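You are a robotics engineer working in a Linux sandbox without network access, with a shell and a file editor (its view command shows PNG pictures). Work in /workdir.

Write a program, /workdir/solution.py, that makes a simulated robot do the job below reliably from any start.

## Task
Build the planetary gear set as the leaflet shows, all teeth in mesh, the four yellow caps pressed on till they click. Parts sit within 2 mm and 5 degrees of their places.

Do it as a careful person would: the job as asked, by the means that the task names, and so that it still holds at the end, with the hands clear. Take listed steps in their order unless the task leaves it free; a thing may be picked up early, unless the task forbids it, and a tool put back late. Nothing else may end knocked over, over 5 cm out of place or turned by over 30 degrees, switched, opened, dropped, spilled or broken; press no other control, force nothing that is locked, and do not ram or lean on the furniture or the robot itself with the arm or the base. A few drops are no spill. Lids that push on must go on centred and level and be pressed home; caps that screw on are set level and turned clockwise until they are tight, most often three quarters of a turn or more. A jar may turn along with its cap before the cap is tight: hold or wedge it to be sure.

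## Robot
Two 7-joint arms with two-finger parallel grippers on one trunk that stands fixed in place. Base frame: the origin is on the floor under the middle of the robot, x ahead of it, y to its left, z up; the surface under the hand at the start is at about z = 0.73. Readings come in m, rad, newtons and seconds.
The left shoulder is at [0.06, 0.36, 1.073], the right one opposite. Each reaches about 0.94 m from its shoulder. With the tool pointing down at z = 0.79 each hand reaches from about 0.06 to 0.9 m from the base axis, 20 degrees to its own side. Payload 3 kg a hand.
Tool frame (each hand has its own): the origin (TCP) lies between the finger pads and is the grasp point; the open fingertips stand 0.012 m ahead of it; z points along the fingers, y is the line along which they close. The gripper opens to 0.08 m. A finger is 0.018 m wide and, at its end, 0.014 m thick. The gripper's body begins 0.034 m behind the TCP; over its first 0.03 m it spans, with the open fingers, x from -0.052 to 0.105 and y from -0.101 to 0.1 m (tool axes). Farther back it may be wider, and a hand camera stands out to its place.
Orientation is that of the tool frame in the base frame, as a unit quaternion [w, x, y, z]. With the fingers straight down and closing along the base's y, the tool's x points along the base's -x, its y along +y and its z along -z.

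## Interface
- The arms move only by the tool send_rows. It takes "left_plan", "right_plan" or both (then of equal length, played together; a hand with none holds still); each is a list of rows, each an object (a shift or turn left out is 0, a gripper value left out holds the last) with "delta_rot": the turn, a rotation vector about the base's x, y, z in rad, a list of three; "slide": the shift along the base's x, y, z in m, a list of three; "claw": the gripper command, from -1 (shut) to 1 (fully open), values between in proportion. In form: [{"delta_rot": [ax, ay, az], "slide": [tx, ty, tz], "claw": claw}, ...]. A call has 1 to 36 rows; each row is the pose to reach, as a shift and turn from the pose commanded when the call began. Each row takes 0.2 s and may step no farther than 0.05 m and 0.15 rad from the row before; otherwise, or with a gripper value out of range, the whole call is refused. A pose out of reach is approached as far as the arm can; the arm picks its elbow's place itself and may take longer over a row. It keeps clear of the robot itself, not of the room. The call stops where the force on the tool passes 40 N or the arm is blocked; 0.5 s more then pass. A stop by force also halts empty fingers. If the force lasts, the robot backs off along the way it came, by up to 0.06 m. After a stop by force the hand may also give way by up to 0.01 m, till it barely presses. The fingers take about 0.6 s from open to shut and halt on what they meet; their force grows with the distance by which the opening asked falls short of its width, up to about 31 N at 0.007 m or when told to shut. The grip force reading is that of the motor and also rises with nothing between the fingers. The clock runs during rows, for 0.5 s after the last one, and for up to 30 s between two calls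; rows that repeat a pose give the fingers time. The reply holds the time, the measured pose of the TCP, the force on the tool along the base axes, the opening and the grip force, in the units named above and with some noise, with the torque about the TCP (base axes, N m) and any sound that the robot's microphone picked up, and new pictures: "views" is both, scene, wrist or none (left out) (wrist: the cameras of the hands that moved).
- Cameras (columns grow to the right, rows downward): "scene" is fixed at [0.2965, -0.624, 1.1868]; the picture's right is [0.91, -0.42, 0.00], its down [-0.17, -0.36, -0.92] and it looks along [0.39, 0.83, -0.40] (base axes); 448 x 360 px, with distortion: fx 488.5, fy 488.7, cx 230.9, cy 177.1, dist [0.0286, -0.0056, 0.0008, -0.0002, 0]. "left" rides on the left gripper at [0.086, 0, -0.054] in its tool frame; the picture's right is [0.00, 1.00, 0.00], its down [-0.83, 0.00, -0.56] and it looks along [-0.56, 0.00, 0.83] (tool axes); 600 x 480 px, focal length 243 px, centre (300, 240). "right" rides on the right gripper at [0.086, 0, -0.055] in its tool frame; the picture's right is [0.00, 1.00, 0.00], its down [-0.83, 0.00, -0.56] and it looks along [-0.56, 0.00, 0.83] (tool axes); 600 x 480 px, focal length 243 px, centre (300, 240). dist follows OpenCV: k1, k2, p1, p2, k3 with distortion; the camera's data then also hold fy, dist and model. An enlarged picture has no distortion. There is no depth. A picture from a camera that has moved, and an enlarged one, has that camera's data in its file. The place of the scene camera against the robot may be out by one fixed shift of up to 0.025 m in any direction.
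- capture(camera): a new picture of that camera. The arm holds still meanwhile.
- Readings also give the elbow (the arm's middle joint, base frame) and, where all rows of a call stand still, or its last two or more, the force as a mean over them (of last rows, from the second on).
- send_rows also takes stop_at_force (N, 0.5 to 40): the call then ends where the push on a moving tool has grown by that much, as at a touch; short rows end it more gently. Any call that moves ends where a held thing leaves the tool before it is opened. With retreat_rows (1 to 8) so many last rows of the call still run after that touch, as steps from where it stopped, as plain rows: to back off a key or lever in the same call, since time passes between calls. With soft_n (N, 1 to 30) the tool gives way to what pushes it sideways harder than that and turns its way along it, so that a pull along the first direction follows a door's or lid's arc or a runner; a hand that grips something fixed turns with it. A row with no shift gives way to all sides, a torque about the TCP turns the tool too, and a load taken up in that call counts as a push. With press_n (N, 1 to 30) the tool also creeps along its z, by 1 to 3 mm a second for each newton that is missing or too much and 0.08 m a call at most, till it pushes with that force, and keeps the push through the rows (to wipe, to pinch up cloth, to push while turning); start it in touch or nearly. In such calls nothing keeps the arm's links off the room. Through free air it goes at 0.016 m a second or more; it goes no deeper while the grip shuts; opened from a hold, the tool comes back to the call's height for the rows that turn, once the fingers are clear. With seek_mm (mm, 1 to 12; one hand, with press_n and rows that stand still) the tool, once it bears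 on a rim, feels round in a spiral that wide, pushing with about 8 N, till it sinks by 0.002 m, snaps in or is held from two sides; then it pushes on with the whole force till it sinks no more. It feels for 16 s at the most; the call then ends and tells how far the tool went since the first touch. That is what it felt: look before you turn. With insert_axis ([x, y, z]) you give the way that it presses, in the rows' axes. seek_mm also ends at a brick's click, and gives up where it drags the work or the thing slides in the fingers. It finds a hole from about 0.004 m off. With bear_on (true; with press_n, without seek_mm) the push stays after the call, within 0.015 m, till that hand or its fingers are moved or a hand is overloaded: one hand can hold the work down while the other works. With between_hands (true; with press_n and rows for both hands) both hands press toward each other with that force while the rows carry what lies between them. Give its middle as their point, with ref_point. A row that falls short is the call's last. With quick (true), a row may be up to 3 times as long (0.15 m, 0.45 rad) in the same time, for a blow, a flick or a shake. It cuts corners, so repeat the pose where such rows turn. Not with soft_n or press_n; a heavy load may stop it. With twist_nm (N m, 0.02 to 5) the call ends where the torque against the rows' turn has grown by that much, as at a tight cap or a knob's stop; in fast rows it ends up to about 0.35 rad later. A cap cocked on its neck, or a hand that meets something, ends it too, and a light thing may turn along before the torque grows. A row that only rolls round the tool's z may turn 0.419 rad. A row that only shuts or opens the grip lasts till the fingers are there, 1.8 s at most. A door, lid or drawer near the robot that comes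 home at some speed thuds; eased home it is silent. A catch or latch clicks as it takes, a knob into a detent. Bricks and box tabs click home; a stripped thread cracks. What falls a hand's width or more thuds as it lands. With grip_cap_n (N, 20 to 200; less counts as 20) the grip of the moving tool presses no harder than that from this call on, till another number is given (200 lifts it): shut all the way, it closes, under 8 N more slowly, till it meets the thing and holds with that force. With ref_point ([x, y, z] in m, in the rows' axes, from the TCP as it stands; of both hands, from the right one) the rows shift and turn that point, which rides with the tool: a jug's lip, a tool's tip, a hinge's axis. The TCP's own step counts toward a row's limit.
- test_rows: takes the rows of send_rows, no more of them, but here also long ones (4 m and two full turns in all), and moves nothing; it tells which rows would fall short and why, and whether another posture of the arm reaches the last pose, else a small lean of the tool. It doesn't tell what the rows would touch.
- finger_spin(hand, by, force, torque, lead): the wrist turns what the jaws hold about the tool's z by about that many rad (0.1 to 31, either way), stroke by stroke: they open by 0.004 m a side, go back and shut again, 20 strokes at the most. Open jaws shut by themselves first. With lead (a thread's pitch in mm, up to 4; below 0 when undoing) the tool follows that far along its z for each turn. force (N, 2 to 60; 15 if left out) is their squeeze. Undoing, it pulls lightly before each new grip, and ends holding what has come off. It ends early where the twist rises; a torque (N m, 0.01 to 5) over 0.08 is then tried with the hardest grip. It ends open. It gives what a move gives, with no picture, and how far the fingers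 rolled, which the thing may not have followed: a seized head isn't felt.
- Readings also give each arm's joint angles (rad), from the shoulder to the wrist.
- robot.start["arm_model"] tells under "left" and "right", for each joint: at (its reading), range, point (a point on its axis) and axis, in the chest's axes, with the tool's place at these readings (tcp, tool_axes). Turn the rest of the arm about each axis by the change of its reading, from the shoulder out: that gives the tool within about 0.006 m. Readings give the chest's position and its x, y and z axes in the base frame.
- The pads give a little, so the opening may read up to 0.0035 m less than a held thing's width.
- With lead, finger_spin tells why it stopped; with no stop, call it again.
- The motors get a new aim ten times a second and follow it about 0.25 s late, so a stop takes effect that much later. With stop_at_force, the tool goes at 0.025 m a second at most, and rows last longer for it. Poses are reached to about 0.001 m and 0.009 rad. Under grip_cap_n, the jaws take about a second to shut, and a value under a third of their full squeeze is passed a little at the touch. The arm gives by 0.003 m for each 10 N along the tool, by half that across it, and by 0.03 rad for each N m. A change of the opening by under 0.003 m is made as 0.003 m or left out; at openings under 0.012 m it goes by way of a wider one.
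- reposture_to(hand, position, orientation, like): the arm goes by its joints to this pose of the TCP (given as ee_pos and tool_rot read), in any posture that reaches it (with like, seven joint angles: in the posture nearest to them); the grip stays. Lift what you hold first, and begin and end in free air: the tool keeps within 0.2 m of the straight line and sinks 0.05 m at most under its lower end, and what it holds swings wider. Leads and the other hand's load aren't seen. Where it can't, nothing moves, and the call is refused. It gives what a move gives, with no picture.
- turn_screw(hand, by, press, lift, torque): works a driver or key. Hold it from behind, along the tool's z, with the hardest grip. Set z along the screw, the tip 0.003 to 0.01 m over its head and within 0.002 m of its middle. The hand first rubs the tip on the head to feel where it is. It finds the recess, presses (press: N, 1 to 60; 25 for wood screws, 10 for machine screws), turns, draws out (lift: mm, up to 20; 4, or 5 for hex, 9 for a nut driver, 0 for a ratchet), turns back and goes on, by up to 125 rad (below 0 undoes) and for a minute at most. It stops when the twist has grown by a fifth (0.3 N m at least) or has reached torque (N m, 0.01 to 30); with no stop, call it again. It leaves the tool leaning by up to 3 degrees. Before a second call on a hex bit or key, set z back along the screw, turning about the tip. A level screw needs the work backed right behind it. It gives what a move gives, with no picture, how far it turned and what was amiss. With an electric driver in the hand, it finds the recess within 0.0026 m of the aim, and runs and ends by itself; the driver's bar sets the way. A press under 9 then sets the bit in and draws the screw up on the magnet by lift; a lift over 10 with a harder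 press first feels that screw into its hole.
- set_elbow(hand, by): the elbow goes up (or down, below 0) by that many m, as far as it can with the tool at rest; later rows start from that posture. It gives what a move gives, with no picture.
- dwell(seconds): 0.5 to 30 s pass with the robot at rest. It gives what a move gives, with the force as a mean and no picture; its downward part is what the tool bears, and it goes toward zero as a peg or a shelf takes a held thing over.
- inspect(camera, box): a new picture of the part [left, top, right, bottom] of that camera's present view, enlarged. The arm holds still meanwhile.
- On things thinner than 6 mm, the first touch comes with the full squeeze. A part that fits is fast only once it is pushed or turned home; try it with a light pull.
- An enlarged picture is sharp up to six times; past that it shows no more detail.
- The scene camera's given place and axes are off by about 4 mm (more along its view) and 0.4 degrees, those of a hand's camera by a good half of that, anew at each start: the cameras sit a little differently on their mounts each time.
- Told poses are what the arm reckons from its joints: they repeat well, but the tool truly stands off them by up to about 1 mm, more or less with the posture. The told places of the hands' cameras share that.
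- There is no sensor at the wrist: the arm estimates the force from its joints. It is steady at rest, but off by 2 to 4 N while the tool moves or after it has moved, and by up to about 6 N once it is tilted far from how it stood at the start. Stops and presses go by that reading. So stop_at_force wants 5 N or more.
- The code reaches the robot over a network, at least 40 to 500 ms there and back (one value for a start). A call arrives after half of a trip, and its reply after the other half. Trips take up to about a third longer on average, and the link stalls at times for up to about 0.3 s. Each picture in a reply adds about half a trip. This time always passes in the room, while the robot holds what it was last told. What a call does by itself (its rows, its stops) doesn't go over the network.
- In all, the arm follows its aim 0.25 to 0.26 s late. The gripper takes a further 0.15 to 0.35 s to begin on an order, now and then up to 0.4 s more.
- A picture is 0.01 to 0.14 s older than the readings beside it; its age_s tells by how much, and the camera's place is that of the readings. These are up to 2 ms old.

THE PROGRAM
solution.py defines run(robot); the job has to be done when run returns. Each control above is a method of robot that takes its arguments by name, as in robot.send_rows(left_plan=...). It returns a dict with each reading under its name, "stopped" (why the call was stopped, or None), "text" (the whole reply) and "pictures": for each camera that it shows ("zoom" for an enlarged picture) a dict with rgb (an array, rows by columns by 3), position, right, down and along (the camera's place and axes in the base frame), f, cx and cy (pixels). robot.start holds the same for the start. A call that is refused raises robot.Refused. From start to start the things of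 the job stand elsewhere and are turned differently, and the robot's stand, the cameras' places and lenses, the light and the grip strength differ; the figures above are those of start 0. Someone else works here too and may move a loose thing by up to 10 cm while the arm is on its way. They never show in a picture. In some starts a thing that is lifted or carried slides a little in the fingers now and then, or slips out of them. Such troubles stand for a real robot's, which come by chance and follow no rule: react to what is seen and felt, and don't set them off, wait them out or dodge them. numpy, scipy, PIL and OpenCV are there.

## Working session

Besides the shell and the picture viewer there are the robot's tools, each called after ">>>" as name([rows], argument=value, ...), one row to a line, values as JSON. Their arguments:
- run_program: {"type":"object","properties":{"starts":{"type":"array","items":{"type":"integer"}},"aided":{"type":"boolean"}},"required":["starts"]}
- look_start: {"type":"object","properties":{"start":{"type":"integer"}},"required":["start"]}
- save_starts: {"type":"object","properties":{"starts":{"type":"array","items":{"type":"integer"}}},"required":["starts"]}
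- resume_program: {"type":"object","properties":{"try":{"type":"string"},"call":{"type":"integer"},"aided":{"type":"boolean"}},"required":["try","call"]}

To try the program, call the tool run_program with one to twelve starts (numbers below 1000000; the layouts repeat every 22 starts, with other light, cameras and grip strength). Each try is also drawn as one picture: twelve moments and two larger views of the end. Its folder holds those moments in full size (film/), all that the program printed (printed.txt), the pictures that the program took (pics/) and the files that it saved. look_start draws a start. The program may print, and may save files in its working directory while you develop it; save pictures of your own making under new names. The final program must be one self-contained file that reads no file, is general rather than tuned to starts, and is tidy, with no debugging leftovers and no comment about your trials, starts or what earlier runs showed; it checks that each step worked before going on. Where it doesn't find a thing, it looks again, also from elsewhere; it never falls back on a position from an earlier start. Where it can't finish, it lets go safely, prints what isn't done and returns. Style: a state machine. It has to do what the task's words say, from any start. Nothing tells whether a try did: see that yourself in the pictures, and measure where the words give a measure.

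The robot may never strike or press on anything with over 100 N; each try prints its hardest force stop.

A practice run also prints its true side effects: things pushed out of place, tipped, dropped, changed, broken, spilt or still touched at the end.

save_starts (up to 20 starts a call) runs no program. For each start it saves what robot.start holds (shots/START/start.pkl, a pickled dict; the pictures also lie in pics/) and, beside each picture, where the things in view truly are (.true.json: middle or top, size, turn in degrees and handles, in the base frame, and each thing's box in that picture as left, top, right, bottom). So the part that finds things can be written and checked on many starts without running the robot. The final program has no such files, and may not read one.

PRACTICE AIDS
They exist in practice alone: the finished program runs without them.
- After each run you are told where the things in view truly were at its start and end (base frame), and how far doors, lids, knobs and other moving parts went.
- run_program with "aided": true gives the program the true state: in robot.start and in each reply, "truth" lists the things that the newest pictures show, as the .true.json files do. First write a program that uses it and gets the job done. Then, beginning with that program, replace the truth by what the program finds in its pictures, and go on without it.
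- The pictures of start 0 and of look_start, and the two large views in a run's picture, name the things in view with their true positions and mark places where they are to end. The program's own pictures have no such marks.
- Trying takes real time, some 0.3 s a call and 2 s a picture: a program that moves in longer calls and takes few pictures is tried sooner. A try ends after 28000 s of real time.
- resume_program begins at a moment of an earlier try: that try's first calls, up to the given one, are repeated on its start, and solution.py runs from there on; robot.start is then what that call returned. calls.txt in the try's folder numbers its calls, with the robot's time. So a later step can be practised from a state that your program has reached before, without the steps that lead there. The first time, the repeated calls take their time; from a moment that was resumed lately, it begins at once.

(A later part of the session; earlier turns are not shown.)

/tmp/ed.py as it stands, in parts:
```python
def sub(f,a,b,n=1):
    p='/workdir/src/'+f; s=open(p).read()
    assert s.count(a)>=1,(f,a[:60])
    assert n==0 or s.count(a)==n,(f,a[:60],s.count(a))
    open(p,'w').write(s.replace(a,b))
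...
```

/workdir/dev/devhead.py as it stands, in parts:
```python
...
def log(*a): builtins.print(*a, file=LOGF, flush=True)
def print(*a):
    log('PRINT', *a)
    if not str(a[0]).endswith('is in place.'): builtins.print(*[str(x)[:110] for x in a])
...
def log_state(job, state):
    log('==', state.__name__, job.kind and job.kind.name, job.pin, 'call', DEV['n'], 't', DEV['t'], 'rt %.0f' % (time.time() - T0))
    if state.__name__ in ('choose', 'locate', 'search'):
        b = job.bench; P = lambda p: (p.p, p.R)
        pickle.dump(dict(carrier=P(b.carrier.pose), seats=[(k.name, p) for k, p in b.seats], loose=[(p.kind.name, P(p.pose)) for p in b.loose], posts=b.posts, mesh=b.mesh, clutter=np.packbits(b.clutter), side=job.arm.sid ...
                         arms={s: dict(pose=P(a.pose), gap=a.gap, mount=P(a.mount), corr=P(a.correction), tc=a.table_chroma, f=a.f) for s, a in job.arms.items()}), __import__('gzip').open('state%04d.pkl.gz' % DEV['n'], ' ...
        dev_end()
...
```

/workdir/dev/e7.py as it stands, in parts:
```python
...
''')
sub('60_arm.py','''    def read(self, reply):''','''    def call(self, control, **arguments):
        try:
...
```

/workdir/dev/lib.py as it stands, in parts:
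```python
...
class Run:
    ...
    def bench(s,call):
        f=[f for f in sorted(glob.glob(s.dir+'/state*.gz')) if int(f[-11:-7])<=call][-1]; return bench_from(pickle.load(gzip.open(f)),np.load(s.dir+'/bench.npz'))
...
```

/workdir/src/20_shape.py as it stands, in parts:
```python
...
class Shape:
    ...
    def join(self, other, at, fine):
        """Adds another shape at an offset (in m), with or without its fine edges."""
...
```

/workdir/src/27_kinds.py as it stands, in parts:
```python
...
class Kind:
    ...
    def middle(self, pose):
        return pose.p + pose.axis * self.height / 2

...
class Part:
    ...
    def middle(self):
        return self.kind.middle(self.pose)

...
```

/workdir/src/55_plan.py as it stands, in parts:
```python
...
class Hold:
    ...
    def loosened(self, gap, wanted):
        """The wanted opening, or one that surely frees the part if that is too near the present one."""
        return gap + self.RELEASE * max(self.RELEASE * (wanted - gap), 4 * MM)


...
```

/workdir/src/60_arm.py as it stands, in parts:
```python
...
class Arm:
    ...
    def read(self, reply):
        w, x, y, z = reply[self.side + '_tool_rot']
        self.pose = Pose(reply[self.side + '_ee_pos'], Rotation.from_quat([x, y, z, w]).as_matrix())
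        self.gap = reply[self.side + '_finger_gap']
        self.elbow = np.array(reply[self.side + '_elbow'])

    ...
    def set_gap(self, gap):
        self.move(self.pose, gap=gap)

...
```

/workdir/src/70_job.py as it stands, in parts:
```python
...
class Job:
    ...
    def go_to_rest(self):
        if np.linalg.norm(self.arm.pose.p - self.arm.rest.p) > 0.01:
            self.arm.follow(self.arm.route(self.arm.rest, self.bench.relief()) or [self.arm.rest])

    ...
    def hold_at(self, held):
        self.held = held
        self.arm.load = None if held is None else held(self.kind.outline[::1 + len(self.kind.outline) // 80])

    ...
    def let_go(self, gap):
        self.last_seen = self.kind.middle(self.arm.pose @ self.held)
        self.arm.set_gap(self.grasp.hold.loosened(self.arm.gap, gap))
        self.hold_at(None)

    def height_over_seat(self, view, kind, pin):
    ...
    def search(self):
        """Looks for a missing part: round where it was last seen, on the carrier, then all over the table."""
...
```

```bash
cd /workdir; sed -n 420,620p src/70_job.py; cat src/27_kinds.py src/50_hand.py src/90_main.py
```

```text
        above = (arm.pose @ self.held)(self.kind.outline)[:, 2].min() - TABLE
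        log('   park tilt %.0f rise %.1f above %.1f' % (deg((arm.pose @ self.held).tilt), option.rise * 1e3, above * 1e3))  #dev
        arm.move(arm.pose.shifted(-UP * (above - option.rise)), pace=2 * MM, stop_at_force=10)
        self.let_go(option.gap)
        arm.rise(0.04)
        return self.locate

    def carry(self):
        """Brings the held part over its seat."""
        arm, kind, relief = self.arm, self.kind, self.bench.relief()
        gap = self.grasp.hold.opening(SEATING_PLAY, passing=False)
        options = seating_options(arm.side, kind, self.held, gap, self.bench.seat(kind, self.pin), relief)
        lift = CARRIER.height + 5 * MM - kind.seat
        self.seating = self.go_to_first(options, relief, lambda o: [o.tool.shifted(UP * lift), o.tool])
        return self.line_up if self.seating else self.set_down

    def seated_tool(self):
        """The tool's pose when the held part is on its seat: as planned, but turned a little for teeth or holes."""
        seat = self.bench.seat(self.kind, self.pin)
        spin = rotvec(seat.R.T @ self.seating.tool.R @ self.held.R)[2]
        if self.kind.period:
            spin -= np.clip(wrap(spin, self.kind.period), -rad(7), rad(7))
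        return seat @ Pose(R=turn(UP * spin)) @ self.held.inv()

    def hovering_tool(self):
        return self.seated_tool().shifted(UP * (self.kind.entry + 4 * MM - self.kind.seat))

    def above_seat(self):
        """How far the highest point of the held part's foot is over its seat."""
        part = self.arm.pose @ self.held
        return part.p[2] + np.sin(part.tilt) * self.kind.radius - self.bench.seat(self.kind, self.pin).p[2]

    def look_at_work(self):
        """A picture of the held part and of what lies under it."""
        middle = self.kind.middle(self.arm.pose @ self.held)
        return self.arm.look(middle - UP * 15 * MM, max(self.kind.size + 10 * MM, 45 * MM))

    def line_up(self):
        """Sees part and carrier in one picture, and trims the hand till the part hangs true over its pin."""
        arm, kind = self.arm, self.kind
        for _ in range(4):
            self.check_grip()
            view = self.look_at_work()
            if not self.fit_held(view):
                return self.set_down
            if not self.fit_carrier(view, Part(kind, arm.pose @ self.held)):
                return self.refind_carrier
            goal = self.hovering_tool()
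            if goal.axis @ self.seating.tool.axis < np.cos(rad(8)):
                self.count_try()
                return self.carry
            off, askew = arm.pose(self.held.p) - goal(self.held.p), np.linalg.norm(rotvec(goal.R @ arm.pose.R.T))
            log('   off', off * 1e3, 'askew %.1f' % deg(askew), 'phase %.0f' % (360 * wrap((goal @ self.held).yaw - self.bench.seat(kind, self.pin).yaw, kind.period or 1) / (kind.period or 1)))  #dev
            if np.linalg.norm(off[:2]) < 0.6 * MM and abs(off[2]) < 2 * MM and askew < rad(1.2):
                break
            arm.move(Pose([*goal.p[:2], max(goal.p[2], arm.pose.p[2] - MM)], goal.R), goal, pace=6 * MM)
        return self.insert

    def insert(self):
        """Lowers the part onto its seat. It lets go once the part is there, or well on its pin to slide home."""
        arm, kind, rise = self.arm, self.kind, self.seating.rise
        seated, hovering = self.seated_tool(), self.hovering_tool()
        height = {CAP: 2 * MM, RING: rise - 2 * MM}.get(kind, rise)
        arm.move(seated.shifted(UP * height), pace=2.5 * MM, stop_at_force=10)
        self.bench.mesh /= 10
        self.check_grip()
        log('   above seat %.1f' % (self.above_seat() * 1e3), ((arm.pose @ self.held).p - self.bench.seat(kind, self.pin).p) * 1e3)  #dev
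        if kind in (PLANET, RING) and rise + 2.5 * MM < self.above_seat() < 20 * MM:
            turns = [arm.pose.turned(UP * kind.period * share, seated(self.held.p)) for share in (0.25, -0.25, 0)]
            arm.move(*turns, pace=3 * MM, press_n=6, insert_axis=[0, 0, -1])
            log('   above seat %.1f' % (self.above_seat() * 1e3))  #dev
        if kind in (RING, PLATE):
            self.fit_held(self.look_at_work())
            log('   above seat %.1f' % (self.above_seat() * 1e3))  #dev
        if self.above_seat() > (rise + 5 * MM if kind in (PLANET, RING, PLATE) else kind.entry - kind.seat - 2 * MM):
            arm.move(Pose([*arm.pose.p[:2], hovering.p[2]], arm.pose.R), pace=4 * MM)
            self.count_try()
            return self.line_up if self.tries % 4 else self.set_down
        if kind is CAP:
            arm.move(seated.shifted(-UP * 9 * MM), pace=MM, stop_at_force=26)
        self.let_go(self.seating.gap)
        clear = arm.pose.shifted(UP * (CARRIER.height + 25 * MM - kind.seat))
        arm.move(arm.pose.shifted(UP * 8 * MM), clear, pace=8 * MM)
        return self.check

    def check(self):
        """Looks whether the part sits on its seat."""
        arm, kind, bench = self.arm, self.kind, self.bench
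        eyes = []
        for look in range(2):
            seat = bench.seat(kind, self.pin)
            aim = kind.middle(seat)
            if look and not self.go_and_face(aim, 0.14, arm.side, pitches=(0, 10, 20), angles=(38,), avoid=eyes):
                break
            view = arm.look(aim, max(kind.size + 10 * MM, 45 * MM))
            eyes.append(view.camera.p)
            self.fit_carrier(view, Part(kind, seat))
            height = self.height_over_seat(view, kind, self.pin)
            if height is not None and (height < 2 * MM and arm.clicked if kind is CAP else height < 1.2 * MM):
                bench.seats.append((kind, self.pin))
                print('The %s is in place.' % kind.name)
                return self.choose
        if height is not None and kind is CAP:
            return self.press
        self.last_seen = aim + UP * (height or 0)
        return self.locate

    def press(self):
        """Presses the cap home with the shut fingertips."""
        arm, bench = self.arm, self.bench
        self.count_try()
        held = Pose([0, 0, 12 * MM + CAP.height], DOWN)
        relief = bench.relief()
        options = seating_options(arm.side, CAP, held, 0, bench.seat(CAP, self.pin), relief)
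        arm.set_gap(0)
        option = self.go_to_first(options, relief, lambda o: [o.tool.shifted(UP * 12 * MM), o.tool])
        if option:
            arm.move(option.tool.shifted(UP * 4 * MM), pace=2 * MM, stop_at_force=10)
            arm.move(*[arm.pose] * 20, press_n=24)
            arm.clicked |= arm.pose.p[2] < option.tool.p[2] + 0.3 * MM
            arm.rise(0.05)
        return self.check

    def locate(self):
        """Finds out how the part lies, where it was last seen."""
        self.part = self.examine(self.last_seen, [self.kind], 22 * MM)
        self.bench.add_loose(self.part)
        return self.choose if self.part else self.search

    def search(self):
        """Looks for a missing part: round where it was last seen, on the carrier, then all over the table."""
        self.doubts = 0
        near = [] if self.last_seen is None else [np.array([*self.last_seen[:2], TABLE])]
        for look in (lambda: self.look_over(near), self.look_on_carrier,
                     lambda: self.look_over(self.tiles([0.6, 0.82])),
                     lambda: self.look_over(self.tiles([0.42, 0.7, 0.9]))):
            if self.kind in self.bench.missing():
                look()
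        if not any(part.kind is self.kind for part in self.bench.loose):
            raise GiveUp('a %s is missing' % self.kind.name)
        return self.choose

    def refind_carrier(self):
        """Looks for a carrier that has been moved: where it was, then farther and farther round that."""
        self.count_try()
        self.arm.rise(0.04)
        former = self.bench.carrier.pose.p
        for shift in ([0, 0, 0], [-0.06, 0.08, 0], [-0.06, -0.08, 0], [0.08, 0, 0]):
            if self.go_and_face(former + shift, 0.3, self.arm.side) and self.find_carrier([self.arm.look_wide()]):
                return self.carry
        raise Trouble('the carrier was not found')

    def recover(self):
        """Gets the hand clear after trouble, and goes on from what is then found."""
        arm, kind = self.arm, self.kind
        if kind is None:
            self.tries += 1
            if self.tries > 3:
                raise GiveUp('the bench could not be looked over')
            arm.rise(0.03)
            self.go_to_rest()
            self.bench = Bench()
            return self.look_around
        self.count_try()
        if self.held is not None and not self.grasp.hold.is_empty(arm.gap):
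            arm.rise(0.03)
            return self.set_down
        if self.held is not None:
            fallen = kind.middle(arm.pose @ self.held)
            self.last_seen = np.array([*fallen[:2], self.bench.ground[cell_of(fallen)] + kind.height / 2])
            self.hold_at(None)
            if np.linalg.norm((fallen - self.bench.seat(kind, self.pin).p)[:2]) < 6 * MM:
                arm.rise(0.04)
                return self.check
        elif self.grasp:
            arm.set_gap(self.grasp.hold.loosened(arm.gap, self.grasp.gap))
        arm.rise(0.04, way_in(arm.pose.R))
        return self.locate if kind in self.bench.missing() and self.last_seen is not None else self.choose

    def finish(self):
        self.go_to_rest()
        print('The gear set is built.')

    def stop_safely(self):
        """Puts down what is held and takes the hand out of the way."""
        arm = self.arm
        with contextlib.suppress(GiveUp, Trouble):
            if self.held is not None:
                self.set_down()
        with contextlib.suppress(Trouble):
            if self.held is not None:
                arm.move(arm.pose.shifted(-UP * 0.15), pace=4 * MM, stop_at_force=10)
                self.let_go(self.grasp.hold.opening(PARKING_PLAY))
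            arm.rise(0.05)
            self.go_to_rest()
class Band:
    """A stretch of a part's wall that the pads can hold: its radius and its ends, given in mm."""

    def __init__(self, radius, low, high, cost=0.0):
        self.radius, self.low, self.high, self.cost = radius * MM, low * MM, high * MM, cost


class Kind:
    """What is known of one sort of part. Lengths are given in mm and kept in m."""

    def __init__(self, name, shape, colour, radius, height, seat=0, entry=0, bands=(), count=1, period=0.0, phases=1,
                 two_sided=False, max_tilt=180, clarity=0.6):
        self.name, self.shape, self.colour, self.bands, self.count = name, shape, colour, bands, count
        self.radius, self.height = radius * MM, height * MM
        self.seat = seat * MM             # height of its foot over the table when it is in place
        self.entry = entry * MM           # height of the top of what it is threaded on
        self.period = period              # turn about the axis after which it looks the same; 0: any
        self.phases = phases              # how many turns within a period a search tries
        self.two_sided = two_sided        # either end may be up
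        self.max_tilt = rad(90 if two_sided else max_tilt)
        self.clarity = clarity            # the support that its edges get in a plain picture
        self.size = np.hypot(self.radius, self.height / 2)
        self.surface = shape.surface()
        self.outline = self.surface[ConvexHull(self.surface).vertices]

    def middle(self, pose):
        return pose.p + pose.axis * self.height / 2

    def with_middle(self, point, R):
        return Pose(point - R[:, 2] * self.height / 2, R)

    def end_for_end(self, pose):
        return self.with_middle(self.middle(pose), pose.R * [1, -1, -1])

    def righted(self, pose):
        """The same placement, described with the axis upward where either end will do."""
        return self.end_for_end(pose) if self.two_sided and pose.axis[2] < 0 else pose


CARRIER = Kind('carrier', carrier_shape(), 'blue', 55, 80, period=np.pi)
THRUST = Kind('thrust ring', thrust_shape(), 'brass', 13, 4, 32, 80, [Band(13, 0, 4)], two_sided=True,
              clarity=0.72)
SUN = Kind('sun gear', sun_shape(), 'grey', 17.6, 31, 36, 80, [Band(11, 14, 30.5), Band(17.6, 0, 14, cost=1)],
           period=np.pi / 8)
BUSH = Kind('bush', bush_shape(), 'copper', 9.52, 18.55, 32, 63, [Band(6.22, 4.1, 18.1), Band(9.52, 0, 4.1, cost=2)],
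            count=4)
PLANET = Kind('planet gear', planet_shape(), 'grey', 15.6, 14, 36, 63, [Band(15.6, 1.5, 12.5)], count=4,
              period=np.pi / 7, phases=4, two_sided=True)
RING = Kind('ring gear', ring_shape(), 'grey', 52, 29.75, 32, 63, period=np.pi / 22, max_tilt=30, clarity=0.56)
PLATE = Kind('carrier plate', plate_shape(), 'red', 38.5, 15, 50, 67, [Band(16.5, 4.8, 15)],
             period=np.pi / 2, phases=12)
CAP = Kind('cap', cap_shape(), 'yellow', 7.5, 13, 55.5, 63, [Band(7.5, 0.4, 11)], count=4, clarity=0.72)
BEARING = Kind('pilot bearing', bearing_shape(), 'grey', 16, 10, 67, 80, [Band(15.95, 0.4, 9.6)], two_sided=True,
               clarity=0.68)
THRUST_STAND = 8 * MM   # height of the stand on which the thrust ring may wait
LEAFLET_ORDER = (THRUST, SUN, BUSH, PLANET, RING, PLATE, CAP, BEARING)


def seat_place(kind, pin):
    """Where a part's foot belongs in the carrier's frame: on one of the four pins, or in the middle for None."""
    return UP * kind.seat + (0 if pin is None else 30 * MM * heading(pin * np.pi / 2))


def assembly(seats):
    """The carrier and its seated parts as one thing. The ring gear has play, so it only counts as a solid."""
    whole = copy.copy(CARRIER)
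    whole.shape = copy.copy(CARRIER.shape)
    for kind, pin in seats:
        shape = kind.shape
        if kind is RING:
            shape = Shape()
            shape.tube(0, 17, 43, 53, wall=False)
            shape.tube(16, 30.5, 47, 53, wall=False)
        whole.shape.join(shape, seat_place(kind, pin), fine=kind is PLATE)
    return whole


class Part:
    def __init__(self, kind, pose):
        self.kind, self.pose = kind, kind.righted(pose)

    @property
    def middle(self):
        return self.kind.middle(self.pose)

    @property
    def outline(self):
        return self.pose(self.kind.outline)

    def agrees_with(self, other, within):
        return (self.kind is other.kind and np.linalg.norm(self.middle - other.middle) < within
                and abs(self.pose.axis @ other.pose.axis) > np.cos(rad(10)))

    def hides(self, points, view):
        return self.kind.shape.hides(self.pose.local(points), self.pose.local(view.camera.p))


# ---------------------------------------------------------------- the hand, and where it can be

def block_points(x, y, z, step):
    """Points on the faces of a block that is given by its extents in mm."""
    points = lattice(span(*x, step), span(*y, step), span(*z, step))
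    return points[((points == points.min(axis=0)) | (points == points.max(axis=0))).any(axis=1)] * MM


FINGER = np.vstack([block_points((-9, 9), (0, 14), (0, 12), 6), block_points((-9, 9), (2, 20), (-14, -7), 7),
                    block_points((-10, 10), (10, 26), (-28, -21), 8)])
BODY = np.vstack([block_points((-18, 18), (-101, 101), (-34, -34), 9),
                  block_points((-23, 23), (-101, 101), (-100, -60), 25),
                  block_points((-52, -29), (-27, 27), (-81, -45), 12),
                  lattice([74, 93], [-14, 0, 14], [-62]) * MM, lattice([88, 93], [-14, 0, 14], [-49]) * MM,
                  lattice([105], [-14, 0, 14], [-67]) * MM, lattice([40, 55], [0], [-78]) * MM,
                  block_points((-45, 45), (-88, 45), (-150, -108), 45),
                  block_points((-60, 60), (-60, 60), (-260, -190), 70)])
WIDE_OPEN = 0.08
UPPER_ARM, FOREARM = 0.3265, 0.3925
WRIST, WRIST_OFFSET = 0.207, 0.088   # how far the wrist is behind the TCP, and off the tool's axis
SHOULDERS = {'left': np.array([0.06, 0.36, 1.073]), 'right': np.array([0.06, -0.36, 1.073])}
YAW_MIDDLE = {'left': rad(-45), 'right': rad(45)}   # the middle of the wrist's range, from the arm's direction


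def finger_points(gap):
    finger = FINGER + [0, gap / 2, 0]
    return np.vstack([finger, finger * [1, -1, 1]])


def tool_axes(yaw, pitch=0.0):
    """The tool turned about the vertical and leaning so that, for a pitch over 0, its camera comes down."""
    return turn(np.multiply.outer(yaw, UP)) @ turn(np.multiply.outer(pitch, [0, -1, 0])) @ DOWN


def lean_and_yaw(R):
    """Splits tool axes into a lean from the vertical (a rotation vector) and a turn about it."""
    z = R[..., 2]
    lean = unit(np.cross(-UP, z)) * np.arccos(np.clip(-z[..., 2:], -1, 1))
    x = np.einsum('...ji,...j->...i', turn(lean), R[..., 0])
    return lean, np.arctan2(-x[..., 1], -x[..., 0])


def bearing_of(side, p):
    return np.arctan2(p[..., 1] - SHOULDERS[side][1], p[..., 0] - SHOULDERS[side][0])


def wrist_turn(side, p, R):
    """How far the tool is turned from the arm's direction, counted the way that the wrist can go."""
    return wrap(lean_and_yaw(R)[1] - bearing_of(side, p) - YAW_MIDDLE[side]) + YAW_MIDDLE[side]


def posture_cost(side, p, R):
    """How awkward tool poses are for the arm: infinite where they are out of reach."""
    z = R[..., 2]
    arm = p - WRIST * z - SHOULDERS[side]
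    arm -= WRIST_OFFSET * unit(arm - z * np.sum(arm * z, axis=-1, keepdims=True))
    length, outward = np.linalg.norm(arm, axis=-1), np.sum(z[..., :2] * unit(arm[..., :2]), axis=-1)
    slack = UPPER_ARM + FOREARM - length
    at_wrist = np.arccos(np.clip((length ** 2 + FOREARM ** 2 - UPPER_ARM ** 2) / (2 * length * FOREARM), -1, 1))
    bent_back = at_wrist + rad(12) - np.arcsin(arm[..., 2] / length) - np.arctan2(-z[..., 2], outward)
    twist = wrist_turn(side, p, R)
    across = np.maximum(-p[..., 1] * np.sign(SHOULDERS[side][1]) - 0.05, 0)
    cost = (0.6 * np.clip(1 - slack / 0.03, 0, 2) ** 2 + 0.4 * (twist / rad(120)) ** 2 + 0.5 * outward.clip(max=0) ** 2
            + np.minimum((across / 0.12) ** 2, 1.5) + (bent_back.clip(0) / rad(25)) ** 2)
    reached = (slack > 0.3 * MM) & (bent_back < rad(27)) & (np.abs(twist - YAW_MIDDLE[side]) < rad(150))
    return np.where(reached, cost, np.inf)


def fingers_hide(points, view):
    """Which of the points lie behind the fingers or the hand's body."""
    points, eye, gap = view.tool.local(points), view.tool.local(view.camera.p), view.gap
    x, y, z = np.moveaxis(points + (eye - points) * span(0.01, 0.9, 0.015)[:, None, None], -1, 0)
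    flare = np.clip(-z - 5 * MM, 0, 12 * MM)
    finger = (np.abs(y) > gap / 2 + 0.8 * flare + 0.3 * MM) & (np.abs(y) < gap / 2 + 16 * MM + flare)
    return (finger & (np.abs(x) < 10 * MM) & (z < 12.5 * MM) | (np.abs(x) < 20 * MM) & (z < -33 * MM)).any(axis=0)


def hidden_by(*things):
    """A test for the points that the hand, or any of these reliefs and parts, hides in a view."""
    tests = [fingers_hide] + [thing.hides for thing in things]
    return lambda points, view: np.any([test(points, view) for test in tests], axis=0)
def run(robot):
    robot = dev_robot(robot)  #dev
    job = Job(robot)
    try:
        job.run(dev_start(job) or job.look_around)  #dev
        return  #dev
        job.run(job.look_around)
    except GiveUp as reason:
        seats = [kind for kind, _ in job.bench.seats]
        undone = ['%d x %s' % (kind.count - seats.count(kind), kind.name)
                  for kind in LEAFLET_ORDER if seats.count(kind) < kind.count]
        print('Not finished: %s. Not in place: %s.' % (reason, ', '.join(undone)))
        job.stop_safely()
    finally: dev_end()  #dev
```

```bash
cd /workdir; cat dev/devhead.py; cat build.py; cat dev/ed.py; grep -n "bush" -A14 runs/030_start77/log.txt | sed -n 1,10p; ls runs | tail -15
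```

```text
import pickle, time, os, builtins
np.set_printoptions(precision=2, suppress=True, linewidth=220)
LOGF = open('log.txt', 'w'); VIEWS = []; T0 = time.time(); DEV = {'n': 0, 't': 0}
def log(*a): builtins.print(*a, file=LOGF, flush=True)
def print(*a):
    log('PRINT', *a)
    if not str(a[0]).endswith('is in place.'): builtins.print(*[str(x)[:110] for x in a])
class dev_robot:
    def __init__(s, r):
        s.r = r; s.start = r.start; s.Refused = r.Refused; DEV['robot'] = s
        if RESUME:
            s.start = dict(r.start, pictures={h: dict(f=243, rgb=np.zeros((480, 600, 3)), position=[0, 0, 0], right=[1, 0, 0], down=[0, 1, 0], along=[0, 0, 1]) for h in ('left', 'right')})
    def __getattr__(s, k):
        def f(**a):
            DEV['n'] += 1; r = getattr(s.r, k)(**a); DEV['t'] = r.get('time_s', DEV['t']); return r
        return f
def log_move(arm, goal, st, opt):
    h = arm.side
    extra = [l[:150] for l in st['text'].split('\n') if not any(l.startswith(x) for x in ('time_s', 'left_', 'right_', 'stops so far', 'chest', 'left joints', 'right joints', 'stopped'))]
    log(' #%d %s t%.0f' % (DEV['n'], h[0], st['time_s']), 'p', (arm.pose.p * 1e3).round(1), 'e', ((arm.pose.p - goal.p) * 1e3).round(1), '%.1f' % deg(np.linalg.norm(rotvec(arm.pose.R @ goal.R.T))), 'F', st[h + '_ft_force'], 'gap %.1f/%.0fN' % (arm.gap * 1e3, st[h + '_finger_force']), 'el %.0f/%.0f j %s' % (arm.elbow_swing() * 1e3, arm.elbow[1] * 1e3, ','.join('%.1f' % x for x in st[h + '_joint angles'][:3])), ','.join(opt), 'STOP ' + st['stopped'][11:100] if st['stopped'] else '', extra or '')
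def log_view(arm, v):
    v.index = len(VIEWS)
    VIEWS.append(dict(call=DEV['n'], side=arm.side, f=v.f, centre=v.centre, told=(v.told.p, v.told.R), corr=(arm.correction.p, arm.correction.R), tc=arm.table_chroma, tool=(arm.pose.p, arm.pose.R), gap=arm.gap, fits=[]))
def log_fit(v, kind, pose, ms, tag):
    log('   v%d' % v.index, kind.name, 'q %.2f n %d' % (quality(ms), sum(len(m.weight) for m in ms)), 'at', (kind.middle(pose) * 1e3).round(1), 'tilt %.1f' % deg(pose.tilt), tag)
    VIEWS[v.index]['fits'].append(dict(kind=kind.name, pose=(pose.p, pose.R), tag=tag, q=quality(ms), pixels=ms[0].pixels.astype(np.float32), weight=ms[0].weight.astype(np.float16)))
def log_state(job, state):
    log('==', state.__name__, job.kind and job.kind.name, job.pin, 'call', DEV['n'], 't', DEV['t'], 'rt %.0f' % (time.time() - T0))
    if state.__name__ in ('choose', 'locate', 'search'):
        b = job.bench; P = lambda p: (p.p, p.R)
        pickle.dump(dict(carrier=P(b.carrier.pose), seats=[(k.name, p) for k, p in b.seats], loose=[(p.kind.name, P(p.pose)) for p in b.loose], posts=b.posts, mesh=b.mesh, clutter=np.packbits(b.clutter), side=job.arm.side, state=state.__name__, last_seen=job.last_seen,
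                         arms={s: dict(pose=P(a.pose), gap=a.gap, mount=P(a.mount), corr=P(a.correction), tc=a.table_chroma, f=a.f) for s, a in job.arms.items()}), __import__('gzip').open('state%04d.pkl.gz' % DEV['n'], 'wb'))
        dev_end()
def log_bench(b):
    np.savez_compressed('bench.npz', ground=b.ground, top=b.top, bare=b.bare)
    log('stock', [(p.kind.name[:5], (p.middle * 1e3).round().astype(int).tolist(), round(deg(p.pose.tilt))) for p in b.loose], 'missing', [k.name for k in b.missing()])
def log_plan(job):
    g = job.grasp
    log('   plan', g.side, 'cost %.1f' % g.cost, 'direct', g.direct, 'tilt %.0f' % deg(job.part.pose.tilt), 'pitch %.0f' % deg(np.arccos(np.clip(-g.hold.pose.axis[2], -1, 1))), 'held', g.hold.pose.p * 1e3, 'lean %.0f roll %.0f twist %.0f gap %.1f' % (-deg(np.arcsin(g.tool.R[2, 0])), deg(np.arcsin(g.tool.R[2, 1])), deg(wrist_turn(g.side, g.tool.p, g.tool.R)), g.gap * 1e3))
def dev_end(): pickle.dump(VIEWS, open('views.pkl', 'wb'))
RESUME = None; EXPERIMENT = None
def dev_start(job):
    if not RESUME: return None
    import base64, zlib
    S, Z, call = pickle.loads(zlib.decompress(base64.b64decode(RESUME))); DEV['n'] = call
    N = {k.name: k for k in LEAFLET_ORDER}; B = job.bench
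    B.ground, B.top, B.bare = Z['ground'], Z['top'], Z['bare']; B.carrier = Part(CARRIER, Pose(*S['carrier'])); B.seats = [(N[k], p) for k, p in S['seats']]
    B.loose = [Part(N[k], Pose(*p)) for k, p in S['loose']]; B.posts = S['posts']; B.mesh = S['mesh']; B.clutter = np.unpackbits(S['clutter'])[:CELLS[0] * CELLS[1]].reshape(CELLS) > 0
    for h, a in job.arms.items():
        m = S['arms'][h]; a.mount, a.correction, a.table_chroma, a.f = Pose(*m['mount']), Pose(*m['corr']), m['tc'], m['f']
    job.arm = job.arms[S['side']]; job.last_seen = S['last_seen']; log_bench(B)
    if S['state'] != 'choose': job.kind, job.pin = B.next_seat()
    if EXPERIMENT:
        def experiment(): return EXPERIMENT(job)
        return experiment
    return getattr(job, S['state'])


import glob,sys,re
final='final' in sys.argv
parts=[]
for f in sorted(glob.glob('/workdir/src/*.py')):
    if f.endswith('90_main.py') and not final: parts.append(open('/workdir/dev/devhead.py').read())
    if f.endswith('90_main.py') and 'resume' in sys.argv:
        import pickle,gzip,zlib,base64,numpy as np
        a=[x for x in sys.argv[sys.argv.index('resume')+1:] if x!='faults']; d='/workdir/runs/'+a[0]
        S=pickle.load(gzip.open(d+'/state%04d.pkl.gz'%int(a[1]))); Z=dict(np.load(d+'/bench.npz'))
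        parts.append('RESUME = %r\n'%base64.b64encode(zlib.compress(pickle.dumps((S,Z,int(a[1]))))).decode())
        if len(a)>2: parts.append(open(a[2]).read()+'\n')
    if f.endswith('90_main.py') and 'faults' in sys.argv: parts.append(open('/workdir/dev/faults.py').read()+'\n\n')
    s=open(f).read()
    if final: s=''.join(l for l in s.splitlines(True) if not l.rstrip().endswith('#dev'))
    parts.append(s.rstrip('\n')+'\n\n\n')
open('/workdir/solution.py','w').write(''.join(parts).rstrip('\n')+'\n')
compile(open('/workdir/solution.py').read(),'solution.py','exec')
def sub(f,a,b,n=1):
    p='/workdir/src/'+f; s=open(p).read()
    assert s.count(a)>=1,(f,a[:60])
    assert n==0 or s.count(a)==n,(f,a[:60],s.count(a))
    open(p,'w').write(s.replace(a,b))
def between(f,a,b,new):
    p='/workdir/src/'+f; s=open(p).read()
    i=s.index(a); j=s.index(b,i+1) if b else len(s)
    open(p,'w').write(s[:i]+new+s[j:])
74:   examine [ 743.82 -164.68  748.25] bush [(0.59, 0, np.float64(0.1))]
75:   v32 bush q 0.59 n 210 at [ 744.2 -165.6  748.3] tilt 0.1 examine hover 0.1 support 0.98
76- #108 r t150 p [ 823.2 -283.4  841.4] e [-0.2 -0.6  0.3] 0.2 F [0.2, 0.6, -0.8] gap 80.1/0N el 4/-333 j 0.1,1.0,0.0   
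77:   examine [ 778.35 -312.04  738.47] bush [(0.64, 33, np.float64(0.0))]
78:   v33 bush q 0.64 n 236 at [ 777.7 -315.4  742.9] tilt 32.7 examine hover 0.0 support 1.06
79- #111 r t154 p [769.8 -30.1 840.3] e [-0.3 -0.1 -0.8] 0.5 F [0.9, 0.6, -1.5] gap 80.1/0N el 26/-250 j 0.3,1.1,0.3   
80:   examine [788.61 -80.39 738.66] bush [(0.7, 34, np.float64(0.1))]
81:   v34 bush q 0.70 n 236 at [790.8 -80.9 743.1] tilt 34.1 examine hover 0.1 support 1.16
82- #114 r t158 p [ 599.7 -286.8  841.5] e [ 0.3 -2.   0.4] 0.8 F [1.3, 0.7, -1.5] gap 80.1/0N el 2/-336 j 0.1,0.4,0.0   
83:   examine [ 555.04 -315.12  738.33] bush [(0.59, 0, np.float64(0.3))]
029_start63
029_start64
029_start65
030_start66
030_start67
030_start68
030_start69
030_start70
030_start71
030_start72
030_start73
030_start74
030_start75
030_start76
030_start77
```

```bash
cd /workdir; cat > dev/rel.py <<'E'
import glob,re,sys,collections
out=collections.defaultdict(list)
for d in sorted(sum([glob.glob('/workdir/runs/%s_start*'%n) for n in sys.argv[1:]],[])):
    try: L=open(d+'/log.txt').read().split('\n')
    except: continue
    i=0
    idx=[k for k,l in enumerate(L) if l.startswith('== ')]
    for a,b in zip(idx,idx[1:]):
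        if L[a].startswith('== insert') and L[b].startswith('== check'):
            mv=[l for l in L[a:b] if l.startswith(' #')]
            g=[re.search(r'gap ([\d.]+)/(-?\d+)N',m).groups() for m in mv[-3:]]
            ab=[l for l in L[a:b] if 'above seat' in l][-1].split()[2]
            kind=' '.join(L[a].split()[2:]).split(' call')[0].rsplit(' ',1)[0]
            out[kind].append((d[-11:],float(ab),[(float(x),int(y)) for x,y in g]))
import numpy as np
for k,v in out.items():
    A=np.array([[x[1]]+[t for p in x[2] for t in p] for x in v])
    print(k,len(v),'min',A.min(0),'med',np.median(A,0),'max',A.max(0))
    for x in v:
        if x[2][1][1]>4 or x[2][2][1]>4: print('   ',x)
E
python3 dev/rel.py 025 029 030 | head -80; grep -n "insert bush" -A8 runs/030_start77/log.txt | cut -c1-190 | head -60
```

```text
thrust ring 36 min [ 3.4 11.9 21.  30.5  0.  30.5  0. ] med [ 4.25 24.8  30.   30.8   0.   30.8   0.  ] max [ 7.  25.1 45.  31.7  0.  31.7  0. ]
sun gear 35 min [-0.2 21.3 21.  26.4  0.  26.4  0. ] med [ 0.2 21.6 30.  26.6  0.  26.6  0. ] max [ 0.9 21.8 45.  27.5  0.  27.5  0. ]
bush 141 min [-0.6 11.2 21.  17.2  0.  17.2  0. ] med [ 0.1 11.7 30.  17.7  0.  17.7  0. ] max [ 2.6 12.1 45.  18.  17.  18.  18. ]
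    ('030_start77', -0.2, [(11.9, 24), (18.0, 17), (18.0, 18)])
planet gear 140 min [-0.5 29.5 20.  35.6  0.  35.6  0. ] med [ 0.3 30.1 30.  36.1  0.  36.1  0. ] max [ 2.2 30.8 45.  36.7  0.  36.7  0. ]
ring gear 35 min [-0.5 68.2  0.  59.5  0.  59.5  0. ] med [ 0.1 69.   0.  61.3  0.  61.3  0. ] max [ 0.6 70.5  0.  62.3  0.  62.3  0. ]
carrier plate 35 min [ 0.2 32.8 21.  36.3  0.  37.7  0. ] med [ 0.9 33.1 29.  38.2  0.  38.2  0. ] max [ 1.7 33.4 45.  38.4  0.  39.3  0. ]
cap 140 min [ 0.8 13.5 21.  19.7  0.  19.7  0. ] med [ 2. 14. 30. 20.  0. 20.  0.] max [ 3.1 14.4 45.  20.3  0.  20.3  0. ]
pilot bearing 35 min [-0.7 30.7 21.  36.6  0.  36.6  0. ] med [ 0.1 31.  30.  37.   0.  37.   0. ] max [ 0.8 31.4 45.  37.4  0.  37.4  0. ]
191:== insert bush 3 call 187 t 275.4 rt 450
192- #188 r t280 p [650.1  85.5 779.2] e [-0.2 -0.2 -0.4] 0.3 F [0.3, -0.5, -1.4] gap 11.9/24N el -24/-154 j 0.8,1.0,-0.2 stop_at_force  
193-   above seat -0.3 [-0.25 -0.24 -0.38]
194- #189 r t281 p [650.1  85.5 779.2] e [0. 0. 0.] 0.0 F [0.2, -0.6, -1.1] gap 17.8/0N el -24/-154 j 0.8,1.0,-0.2   
195- #190 r t284 p [649.9  85.1 851.7] e [-0.2 -0.4 -0.5] 0.0 F [0.1, 0.6, -1.2] gap 17.8/0N el -24/-164 j 0.8,0.9,-0.2   
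196-== check bush 3 call 190 t 283.8 rt 460
197-   v56 carrier q 0.58 n 694 at [620.1  86.7 769.8] tilt 0.0 carrier moved [ 0.1   0.19 -0.54] 0.06
198-   v56 bush q 0.60 n 80 at [650.   86.5 771.1] tilt 0.6 seat off [ 0.07 -0.39  0.06] height -0.02
199-PRINT The bush is in place.
--
229:== insert bush 2 call 209 t 305.7 rt 490
230- #210 r t310 p [616.4  51.2 780. ] e [-0.5 -0.5 -0.3] 0.2 F [0.4, 1.1, -1.2] gap 11.9/24N el -13/-177 j 0.7,0.8,-0.1 stop_at_force  
231-   above seat -0.3 [-0.52 -0.42 -0.3 ]
232- #211 r t311 p [616.4  51.2 779.9] e [ 0.   0.  -0.1] 0.4 F [0.0, 1.1, -1.0] gap 17.8/0N el -13/-177 j 0.7,0.8,-0.1   
233- #212 r t314 p [616.6  51.1 852.8] e [ 0.2 -0.1 -0.1] 0.0 F [0.5, 0.4, -1.9] gap 17.8/0N el -12/-192 j 0.7,0.7,-0.1   
234-== check bush 2 call 212 t 314.3 rt 499
235-   v63 carrier q 0.55 n 814 at [619.7  86.8 770.2] tilt 0.0 carrier moved [0.15 0.22 0.  ] -0.27
236-   v63 bush q 0.62 n 102 at [619.7  56.8 771.5] tilt 0.2 seat off [ 0.07 -0.    0.09] height 0.16
237-PRINT The bush is in place.
--
260:== insert bush 0 call 228 t 340.2 rt 539
261- #229 r t344 p [619.9 114.7 779.1] e [-0.5 -1.  -0.3] 0.2 F [-1.5, -0.1, 0.8] gap 11.9/24N el 1/-163 j 0.7,1.0,0.0 stop_at_force  
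262-   above seat -0.2 [-0.53 -0.93 -0.28]
263- #230 r t346 p [619.7 114.3 778.1] e [-0.2 -0.4 -1. ] 0.1 F [-0.9, 0.3, -1.1] gap 18.0/17N el -0/-162 j 0.7,1.0,0.0   
264- #231 r t348 p [620.  114.1 850.7] e [ 0.3 -0.2 -0.4] 0.2 F [0.6, 0.4, -1.3] gap 18.0/18N el 2/-175 j 0.7,0.8,0.0   
265-== check bush 0 call 231 t 348.5 rt 551
266-   v68 carrier q 0.57 n 861 at [619.6  86.6 770. ] tilt 0.0 carrier moved [ 0.04  0.08 -0.22] -0.01
267-   v68 bush q 0.10 n 28 at [621.9 127.8 758.3] tilt 4.5 seat off [  2.84  10.69 -12.93] height 3.44
268- #234 r t354 p [618.5 114.2 826. ] e [-0.5 -1.8  0.3] 0.4 F [-0.4, 0.6, -1.1] gap 18.0/18N el -58/-125 j 1.0,0.9,-0.4   
--
362:== insert bush 0 call 352 t 519.0 rt 836
363- #353 l t523 p [620.  115.3 780.7] e [ 0.1 -0.2  0.9] 0.2 F [-0.2, 0.1, 0.1] gap 11.9/24N el 12/269 j 0.3,0.6,0.1 stop_at_force  
364-   above seat 1.0 [ 0.07 -0.16  0.94]
365- #354 l t524 p [619.8 115.3 780.6] e [-0.2  0.  -0.1] 0.4 F [-0.2, 0.5, -0.4] gap 17.8/0N el 12/269 j 0.3,0.6,0.1   
366- #355 l t527 p [619.5 115.7 852.9] e [-0.3  0.4 -0.7] 0.1 F [0.2, 0.2, -0.5] gap 17.8/0N el 11/282 j 0.3,0.5,0.1   
367-== check bush 0 call 355 t 527.2 rt 849
368-   v102 carrier q 0.65 n 825 at [620.   84.6 770.2] tilt 0.0 carrier moved [ 0.31 -0.04 -0.19] -0.13
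369-   v102 bush q 0.58 n 101 at [619.8 114.5 771.4] tilt 0.1 seat off [-0.16 -0.19 -0.05] height 0.18
370-PRINT The bush is in place.
--
421:== insert bush 1 call 395 t 593.5 rt 968
422- #396 l t598 p [590.2  84.8 780. ] e [ 0.5 -0.6 -0. ] 0.2 F [-1.3, 0.9, 1.2] gap 11.9/24N el 17/260 j 0.4,0.6,0.1 stop_at_force  
423-   above seat 0.0 [ 0.43 -0.58 -0.  ]
424- #397 l t599 p [590.2  84.7 780. ] e [ 0.  -0.1  0. ] 0.5 F [0.3, 0.5, 0.4] gap 17.8/0N el 16/259 j 0.4,0.6,0.1   
425- #398 l t602 p [589.6  84.5 852.9] e [-0.6 -0.2 -0.1] 0.0 F [-0.3, 0.9, -0.9] gap 17.8/0N el 15/274 j 0.4,0.5,0.1   
426-== check bush 1 call 398 t 602.5 rt 985
427-   v112 carrier q 0.67 n 986 at [619.7  84.8 770.1] tilt 0.0 carrier moved [-0.19 -0.11 -0.15] 0.05
428-   v112 bush q 0.70 n 101 at [589.8  84.5 771.4] tilt 0.2 seat off [ 0.08 -0.18  0.07] height 0.26
429-PRINT The bush is in place.
```

```bash
cd /workdir/dev; python3 - <<'E'
from ed import *
sub('60_arm.py',"""        self.gap = reply[self.side + '_finger_gap']
""","""        self.gap, self.squeeze = reply[self.side + '_finger_gap'], reply[self.side + '_finger_force']
""")
sub('70_job.py',"""        self.last_seen = self.kind.middle(self.arm.pose @ self.held)
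        self.arm.set_gap(self.grasp.hold.loosened(self.arm.gap, gap))
        self.hold_at(None)
""","""        arm, hold = self.arm, self.grasp.hold
        self.last_seen = self.kind.middle(arm.pose @ self.held)
        arm.set_gap(hold.loosened(arm.gap, gap))
        if arm.squeeze > 6:   # a wider piece of the part has got between the pads
            arm.set_gap(hold.loosened(arm.gap, arm.gap))
        self.hold_at(None)
""")
E
cd ..; ls runs/030_start77/*.gz | head -20; sed -n 238,262p runs/030_start77/log.txt | cut -c1-200
```

```text
runs/030_start77/state0132.pkl.gz
runs/030_start77/state0152.pkl.gz
runs/030_start77/state0172.pkl.gz
runs/030_start77/state0191.pkl.gz
runs/030_start77/state0213.pkl.gz
runs/030_start77/state0235.pkl.gz
runs/030_start77/state0238.pkl.gz
runs/030_start77/state0275.pkl.gz
runs/030_start77/state0278.pkl.gz
runs/030_start77/state0317.pkl.gz
runs/030_start77/state0333.pkl.gz
runs/030_start77/state0336.pkl.gz
runs/030_start77/state0356.pkl.gz
runs/030_start77/state0372.pkl.gz
runs/030_start77/state0379.pkl.gz
runs/030_start77/state0399.pkl.gz
runs/030_start77/state0420.pkl.gz
runs/030_start77/state0439.pkl.gz
runs/030_start77/state0457.pkl.gz
runs/030_start77/state0477.pkl.gz
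== choose bush 2 call 213 t 314.3 rt 501
 #215 r t322 p [ 777.3 -321.   779.5] e [-0.8 -1.1 -0.4] 0.3 F [1.3, 0.8, -2.2] gap 17.8/0N el -43/-348 j 0.1,1.0,-0.2   
   plan right cost 1.0 direct True tilt 33 pitch 0 held [ 0.   0.  17.6] lean -33 roll -0 twist -89 gap 19.4
== take bush 0 call 215 t 322.4 rt 509
 #216 r t323 p [ 777.5 -320.6  779.8] e [0.2 0.4 0.3] 0.1 F [1.2, 0.8, -2.0] gap 17.8/0N el -44/-347 j 0.1,1.0,-0.2   
   v64 bush q 0.64 n 220 at [ 778.1 -314.7  742.7] tilt 33.0 pregrasp shift [ 0.35  0.64 -0.2 ]
 #218 r t325 p [ 779.  -319.6  770. ] e [ 0.6 -0.4  0.3] 0.2 F [0.5, -0.2, -1.3] gap 17.8/0N el -43/-348 j 0.1,1.0,-0.2   
 #219 r t327 p [ 779.4 -320.   749.9] e [ 1.  -0.8  0.2] 0.4 F [1.0, 0.2, -0.6] gap 17.8/0N el -42/-349 j 0.1,1.1,-0.2 stop_at_force  
 #220 r t328 p [ 778.7 -319.1  749.8] e [-0.7  0.9 -0.1] 0.5 F [1.0, -0.5, -0.9] gap 11.9/24N el -42/-349 j 0.1,1.1,-0.2   
 #221 r t329 p [ 779.  -319.8  768.7] e [ 0.3 -0.7 -1.1] 0.2 F [0.1, -0.7, -1.6] gap 11.9/24N el -42/-349 j 0.1,1.0,-0.2   
   v65 bush q 0.60 n 145 at [ 778.4 -315.2  761.9] tilt 33.1 held moved [ 1.41 -0.3   0.51] 0.4
== carry bush 0 call 222 t 329.4 rt 519
 #224 r t336 p [643.   57.3 839.7] e [ 1.4 -0.7  0.2] 0.6 F [-0.7, 0.1, -1.7] gap 11.9/24N el -10/-193 j 0.7,0.8,-0.1   
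 #225 r t338 p [620.5 116.3 833.1] e [-0.2  0.2  0.8] 0.3 F [-1.2, 0.2, -0.8] gap 11.9/24N el -1/-169 j 0.7,0.9,-0.0   
== line_up bush 0 call 225 t 338.2 rt 534
   v66 bush q 0.63 n 146 at [620.3 118.3 825.2] tilt 0.3 held moved [-0.   -0.14 -0.11] 0.1
   v66 carrier q 0.57 n 710 at [619.8  86.5 770. ] tilt 0.0 carrier moved [ 0.13 -0.32 -0.13] 0.12
   off [ 0.52  1.81 18.85] askew 0.3 phase 134
 #227 r t340 p [620.4 114.7 814.7] e [-0.3 -0.9  0.5] 0.2 F [0.6, -0.1, -1.4] gap 11.9/24N el -0/-167 j 0.7,0.9,-0.0   
   v67 bush q 0.64 n 145 at [619.9 116.6 806.8] tilt 0.3 held moved [-0.01  0.07  0.05] 0.0
   v67 carrier q 0.54 n 791 at [619.5  86.5 770.2] tilt 0.0 carrier moved [-0.32  0.05  0.19] 0.04
   off [0.41 0.09 0.29] askew 0.3 phase 134
== insert bush 0 call 228 t 340.2 rt 539
 #229 r t344 p [619.9 114.7 779.1] e [-0.5 -1.  -0.3] 0.2 F [-1.5, -0.1, 0.8] gap 11.9/24N el 1/-163 j 0.7,1.0,0.0 stop_at_force  
   above seat -0.2 [-0.53 -0.93 -0.28]
```

```bash
cd /workdir; cat > dev/exp_one.py <<'E'
def EXPERIMENT(job):
    n = len(job.bench.seats); state = job.choose
    while len(job.bench.seats) == n and state:
        log_state(job, state); state = state()
    job.go_to_rest()
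E
python3 build.py resume 030_start77 213 dev/exp_one.py && echo ok
```

```text
ok
```

>>> resume_program(try="030_start77", call=213)

```text
start 77: the program ran to its end; ended at 354 s after 20 calls; force stops 0; side effects: none; picture: runs/031_start77/film.png
truly, at the start (base frame, m): planet carrier middle [0.62, 0.085, 0.77], turned -90.0 degrees; thrust ring middle [0.587, 0.271, 0.749], turned -90.0 degrees; sun gear middle [0.66, 0.223, 0.751], turned 170.0 degrees; ring gear middle [0.787, 0.441, 0.753], turned 108.0 degrees; carrier plate middle [0.702, 0.305, 0.746], turned -90.0 degrees; pilot bearing middle [0.543, 0.388, 0.744], turned -122.0 degrees; flanged bush middle [0.791, -0.082, 0.743], turned 109.0 degrees; planet gear middle [0.744, -0.211, 0.746], turned -171.0 degrees; flanged bush middle [0.555, -0.316, 0.739], turned -110.0 degrees; planet gear middle [0.68, -0.316, 0.742], turned -151.0 degrees; flanged bush middle [0.778, -0.316, 0.743], turned 162.0 degrees; planet gear middle [0.533, -0.214, 0.743], turned 1.0 degrees; flanged bush middle [0.744, -0.167, 0.748], turned 98.0 degrees; planet gear middle [0.543, -0.034, 0.744], turned -122.0 degrees; retaining cap middle [0.736, 0.0, 0.736], turned 131.0 degrees; retaining cap middle [0.65, -0.186, 0.745], turned 102.0 degrees
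truly, at the end (base frame, m): planet carrier middle [0.62, 0.085, 0.77], turned -90.0 degrees; thrust ring middle [0.62, 0.085, 0.764], turned -141.0 degrees; sun gear middle [0.62, 0.085, 0.781], turned -157.0 degrees; ring gear middle [0.787, 0.441, 0.753], turned 108.0 degrees; carrier plate middle [0.702, 0.305, 0.746], turned -90.0 degrees; pilot bearing middle [0.543, 0.388, 0.744], turned -122.0 degrees; flanged bush middle [0.791, -0.082, 0.743], turned 109.0 degrees; planet gear middle [0.744, -0.211, 0.746], turned -171.0 degrees; flanged bush middle [0.62, 0.055, 0.771], turned -145.0 degrees; planet gear middle [0.68, -0.316, 0.742], turned -151.0 degrees; flanged bush middle [0.62, 0.115, 0.771], turned -35.0 degrees; planet gear middle [0.533, -0.214, 0.743], turned 1.0 degrees; flanged bush middle [0.65, 0.085, 0.771], turned 82.0 degrees; planet gear middle [0.543, -0.034, 0.744], turned -122.0 degrees; retaining cap middle [0.736, 0.0, 0.736], turned 131.0 degrees; retaining cap middle [0.65, -0.186, 0.745], turned 102.0 degrees
```

```bash
cd /workdir; grep -A8 "== insert" runs/031_start77/log.txt | cut -c1-180; python3 build.py final && python3 dev/lint.py; wc solution.py; grep -n "#dev\|log(\|log_" solution.py | head; mkdir -p backup/src_031; cp src/*.py backup/src_031/
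```

```text
== insert bush 0 call 228 t 340.2 rt 385
 #229 r t344 p [620.1 115.1 778.9] e [-0.3 -1.1 -0.3] 0.4 F [-0.7, -0.3, -0.5] gap 11.9/24N el -2/-160 j 0.7,1.0,-0.0 stop_at_force  
   above seat -0.2 [-0.32 -1.15 -0.26]
 #230 r t346 p [620.1 115.1 778.9] e [0. 0. 0.] 0.0 F [-0.6, -0.2, -1.3] gap 17.8/0N el -2/-160 j 0.7,1.0,-0.0   
 #231 r t349 p [620.  115.1 852.2] e [-0.1  0.   0.3] 0.0 F [0.4, 0.3, -1.2] gap 17.8/0N el -1/-172 j 0.7,0.8,-0.0   
== check bush 0 call 231 t 348.6 rt 397
   v4 carrier q 0.60 n 867 at [619.7  86.4 770.1] tilt 0.0 carrier moved [ 0.32 -0.16  0.21] 0.04
   v4 bush q 0.66 n 71 at [619.8 116.3 771.4] tilt 0.2 seat off [ 0.05 -0.09 -0.01] height -0.13
PRINT The bush is in place.
dev 677 COLOURS = {   # log(red / green) and log(blue / green), less those of the table 
unused arg opening passing
  2064  12930 102779 solution.py
523:    steps = np.geomspace(pixels, final, 2 + int(2.5 * np.log(pixels / final)))
677:COLOURS = {   # log(red / green) and log(blue / green), less those of the table top, and their spreads
709:    light = np.log(cv2.GaussianBlur(rgb.astype(np.float32), (0, 0), 0.8) + 6)
731:        view.labels = 1 + np.argmin((apart ** 2).sum(axis=-1) + 2 * np.log(model[:, 2:].prod(axis=1)), axis=-1)
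1298:    cost = (posture_cost(arm.side, p, R) + ((pitch + angle) / rad(40)) ** 2 + 3 * np.log(factor) + pitch ** 2
```

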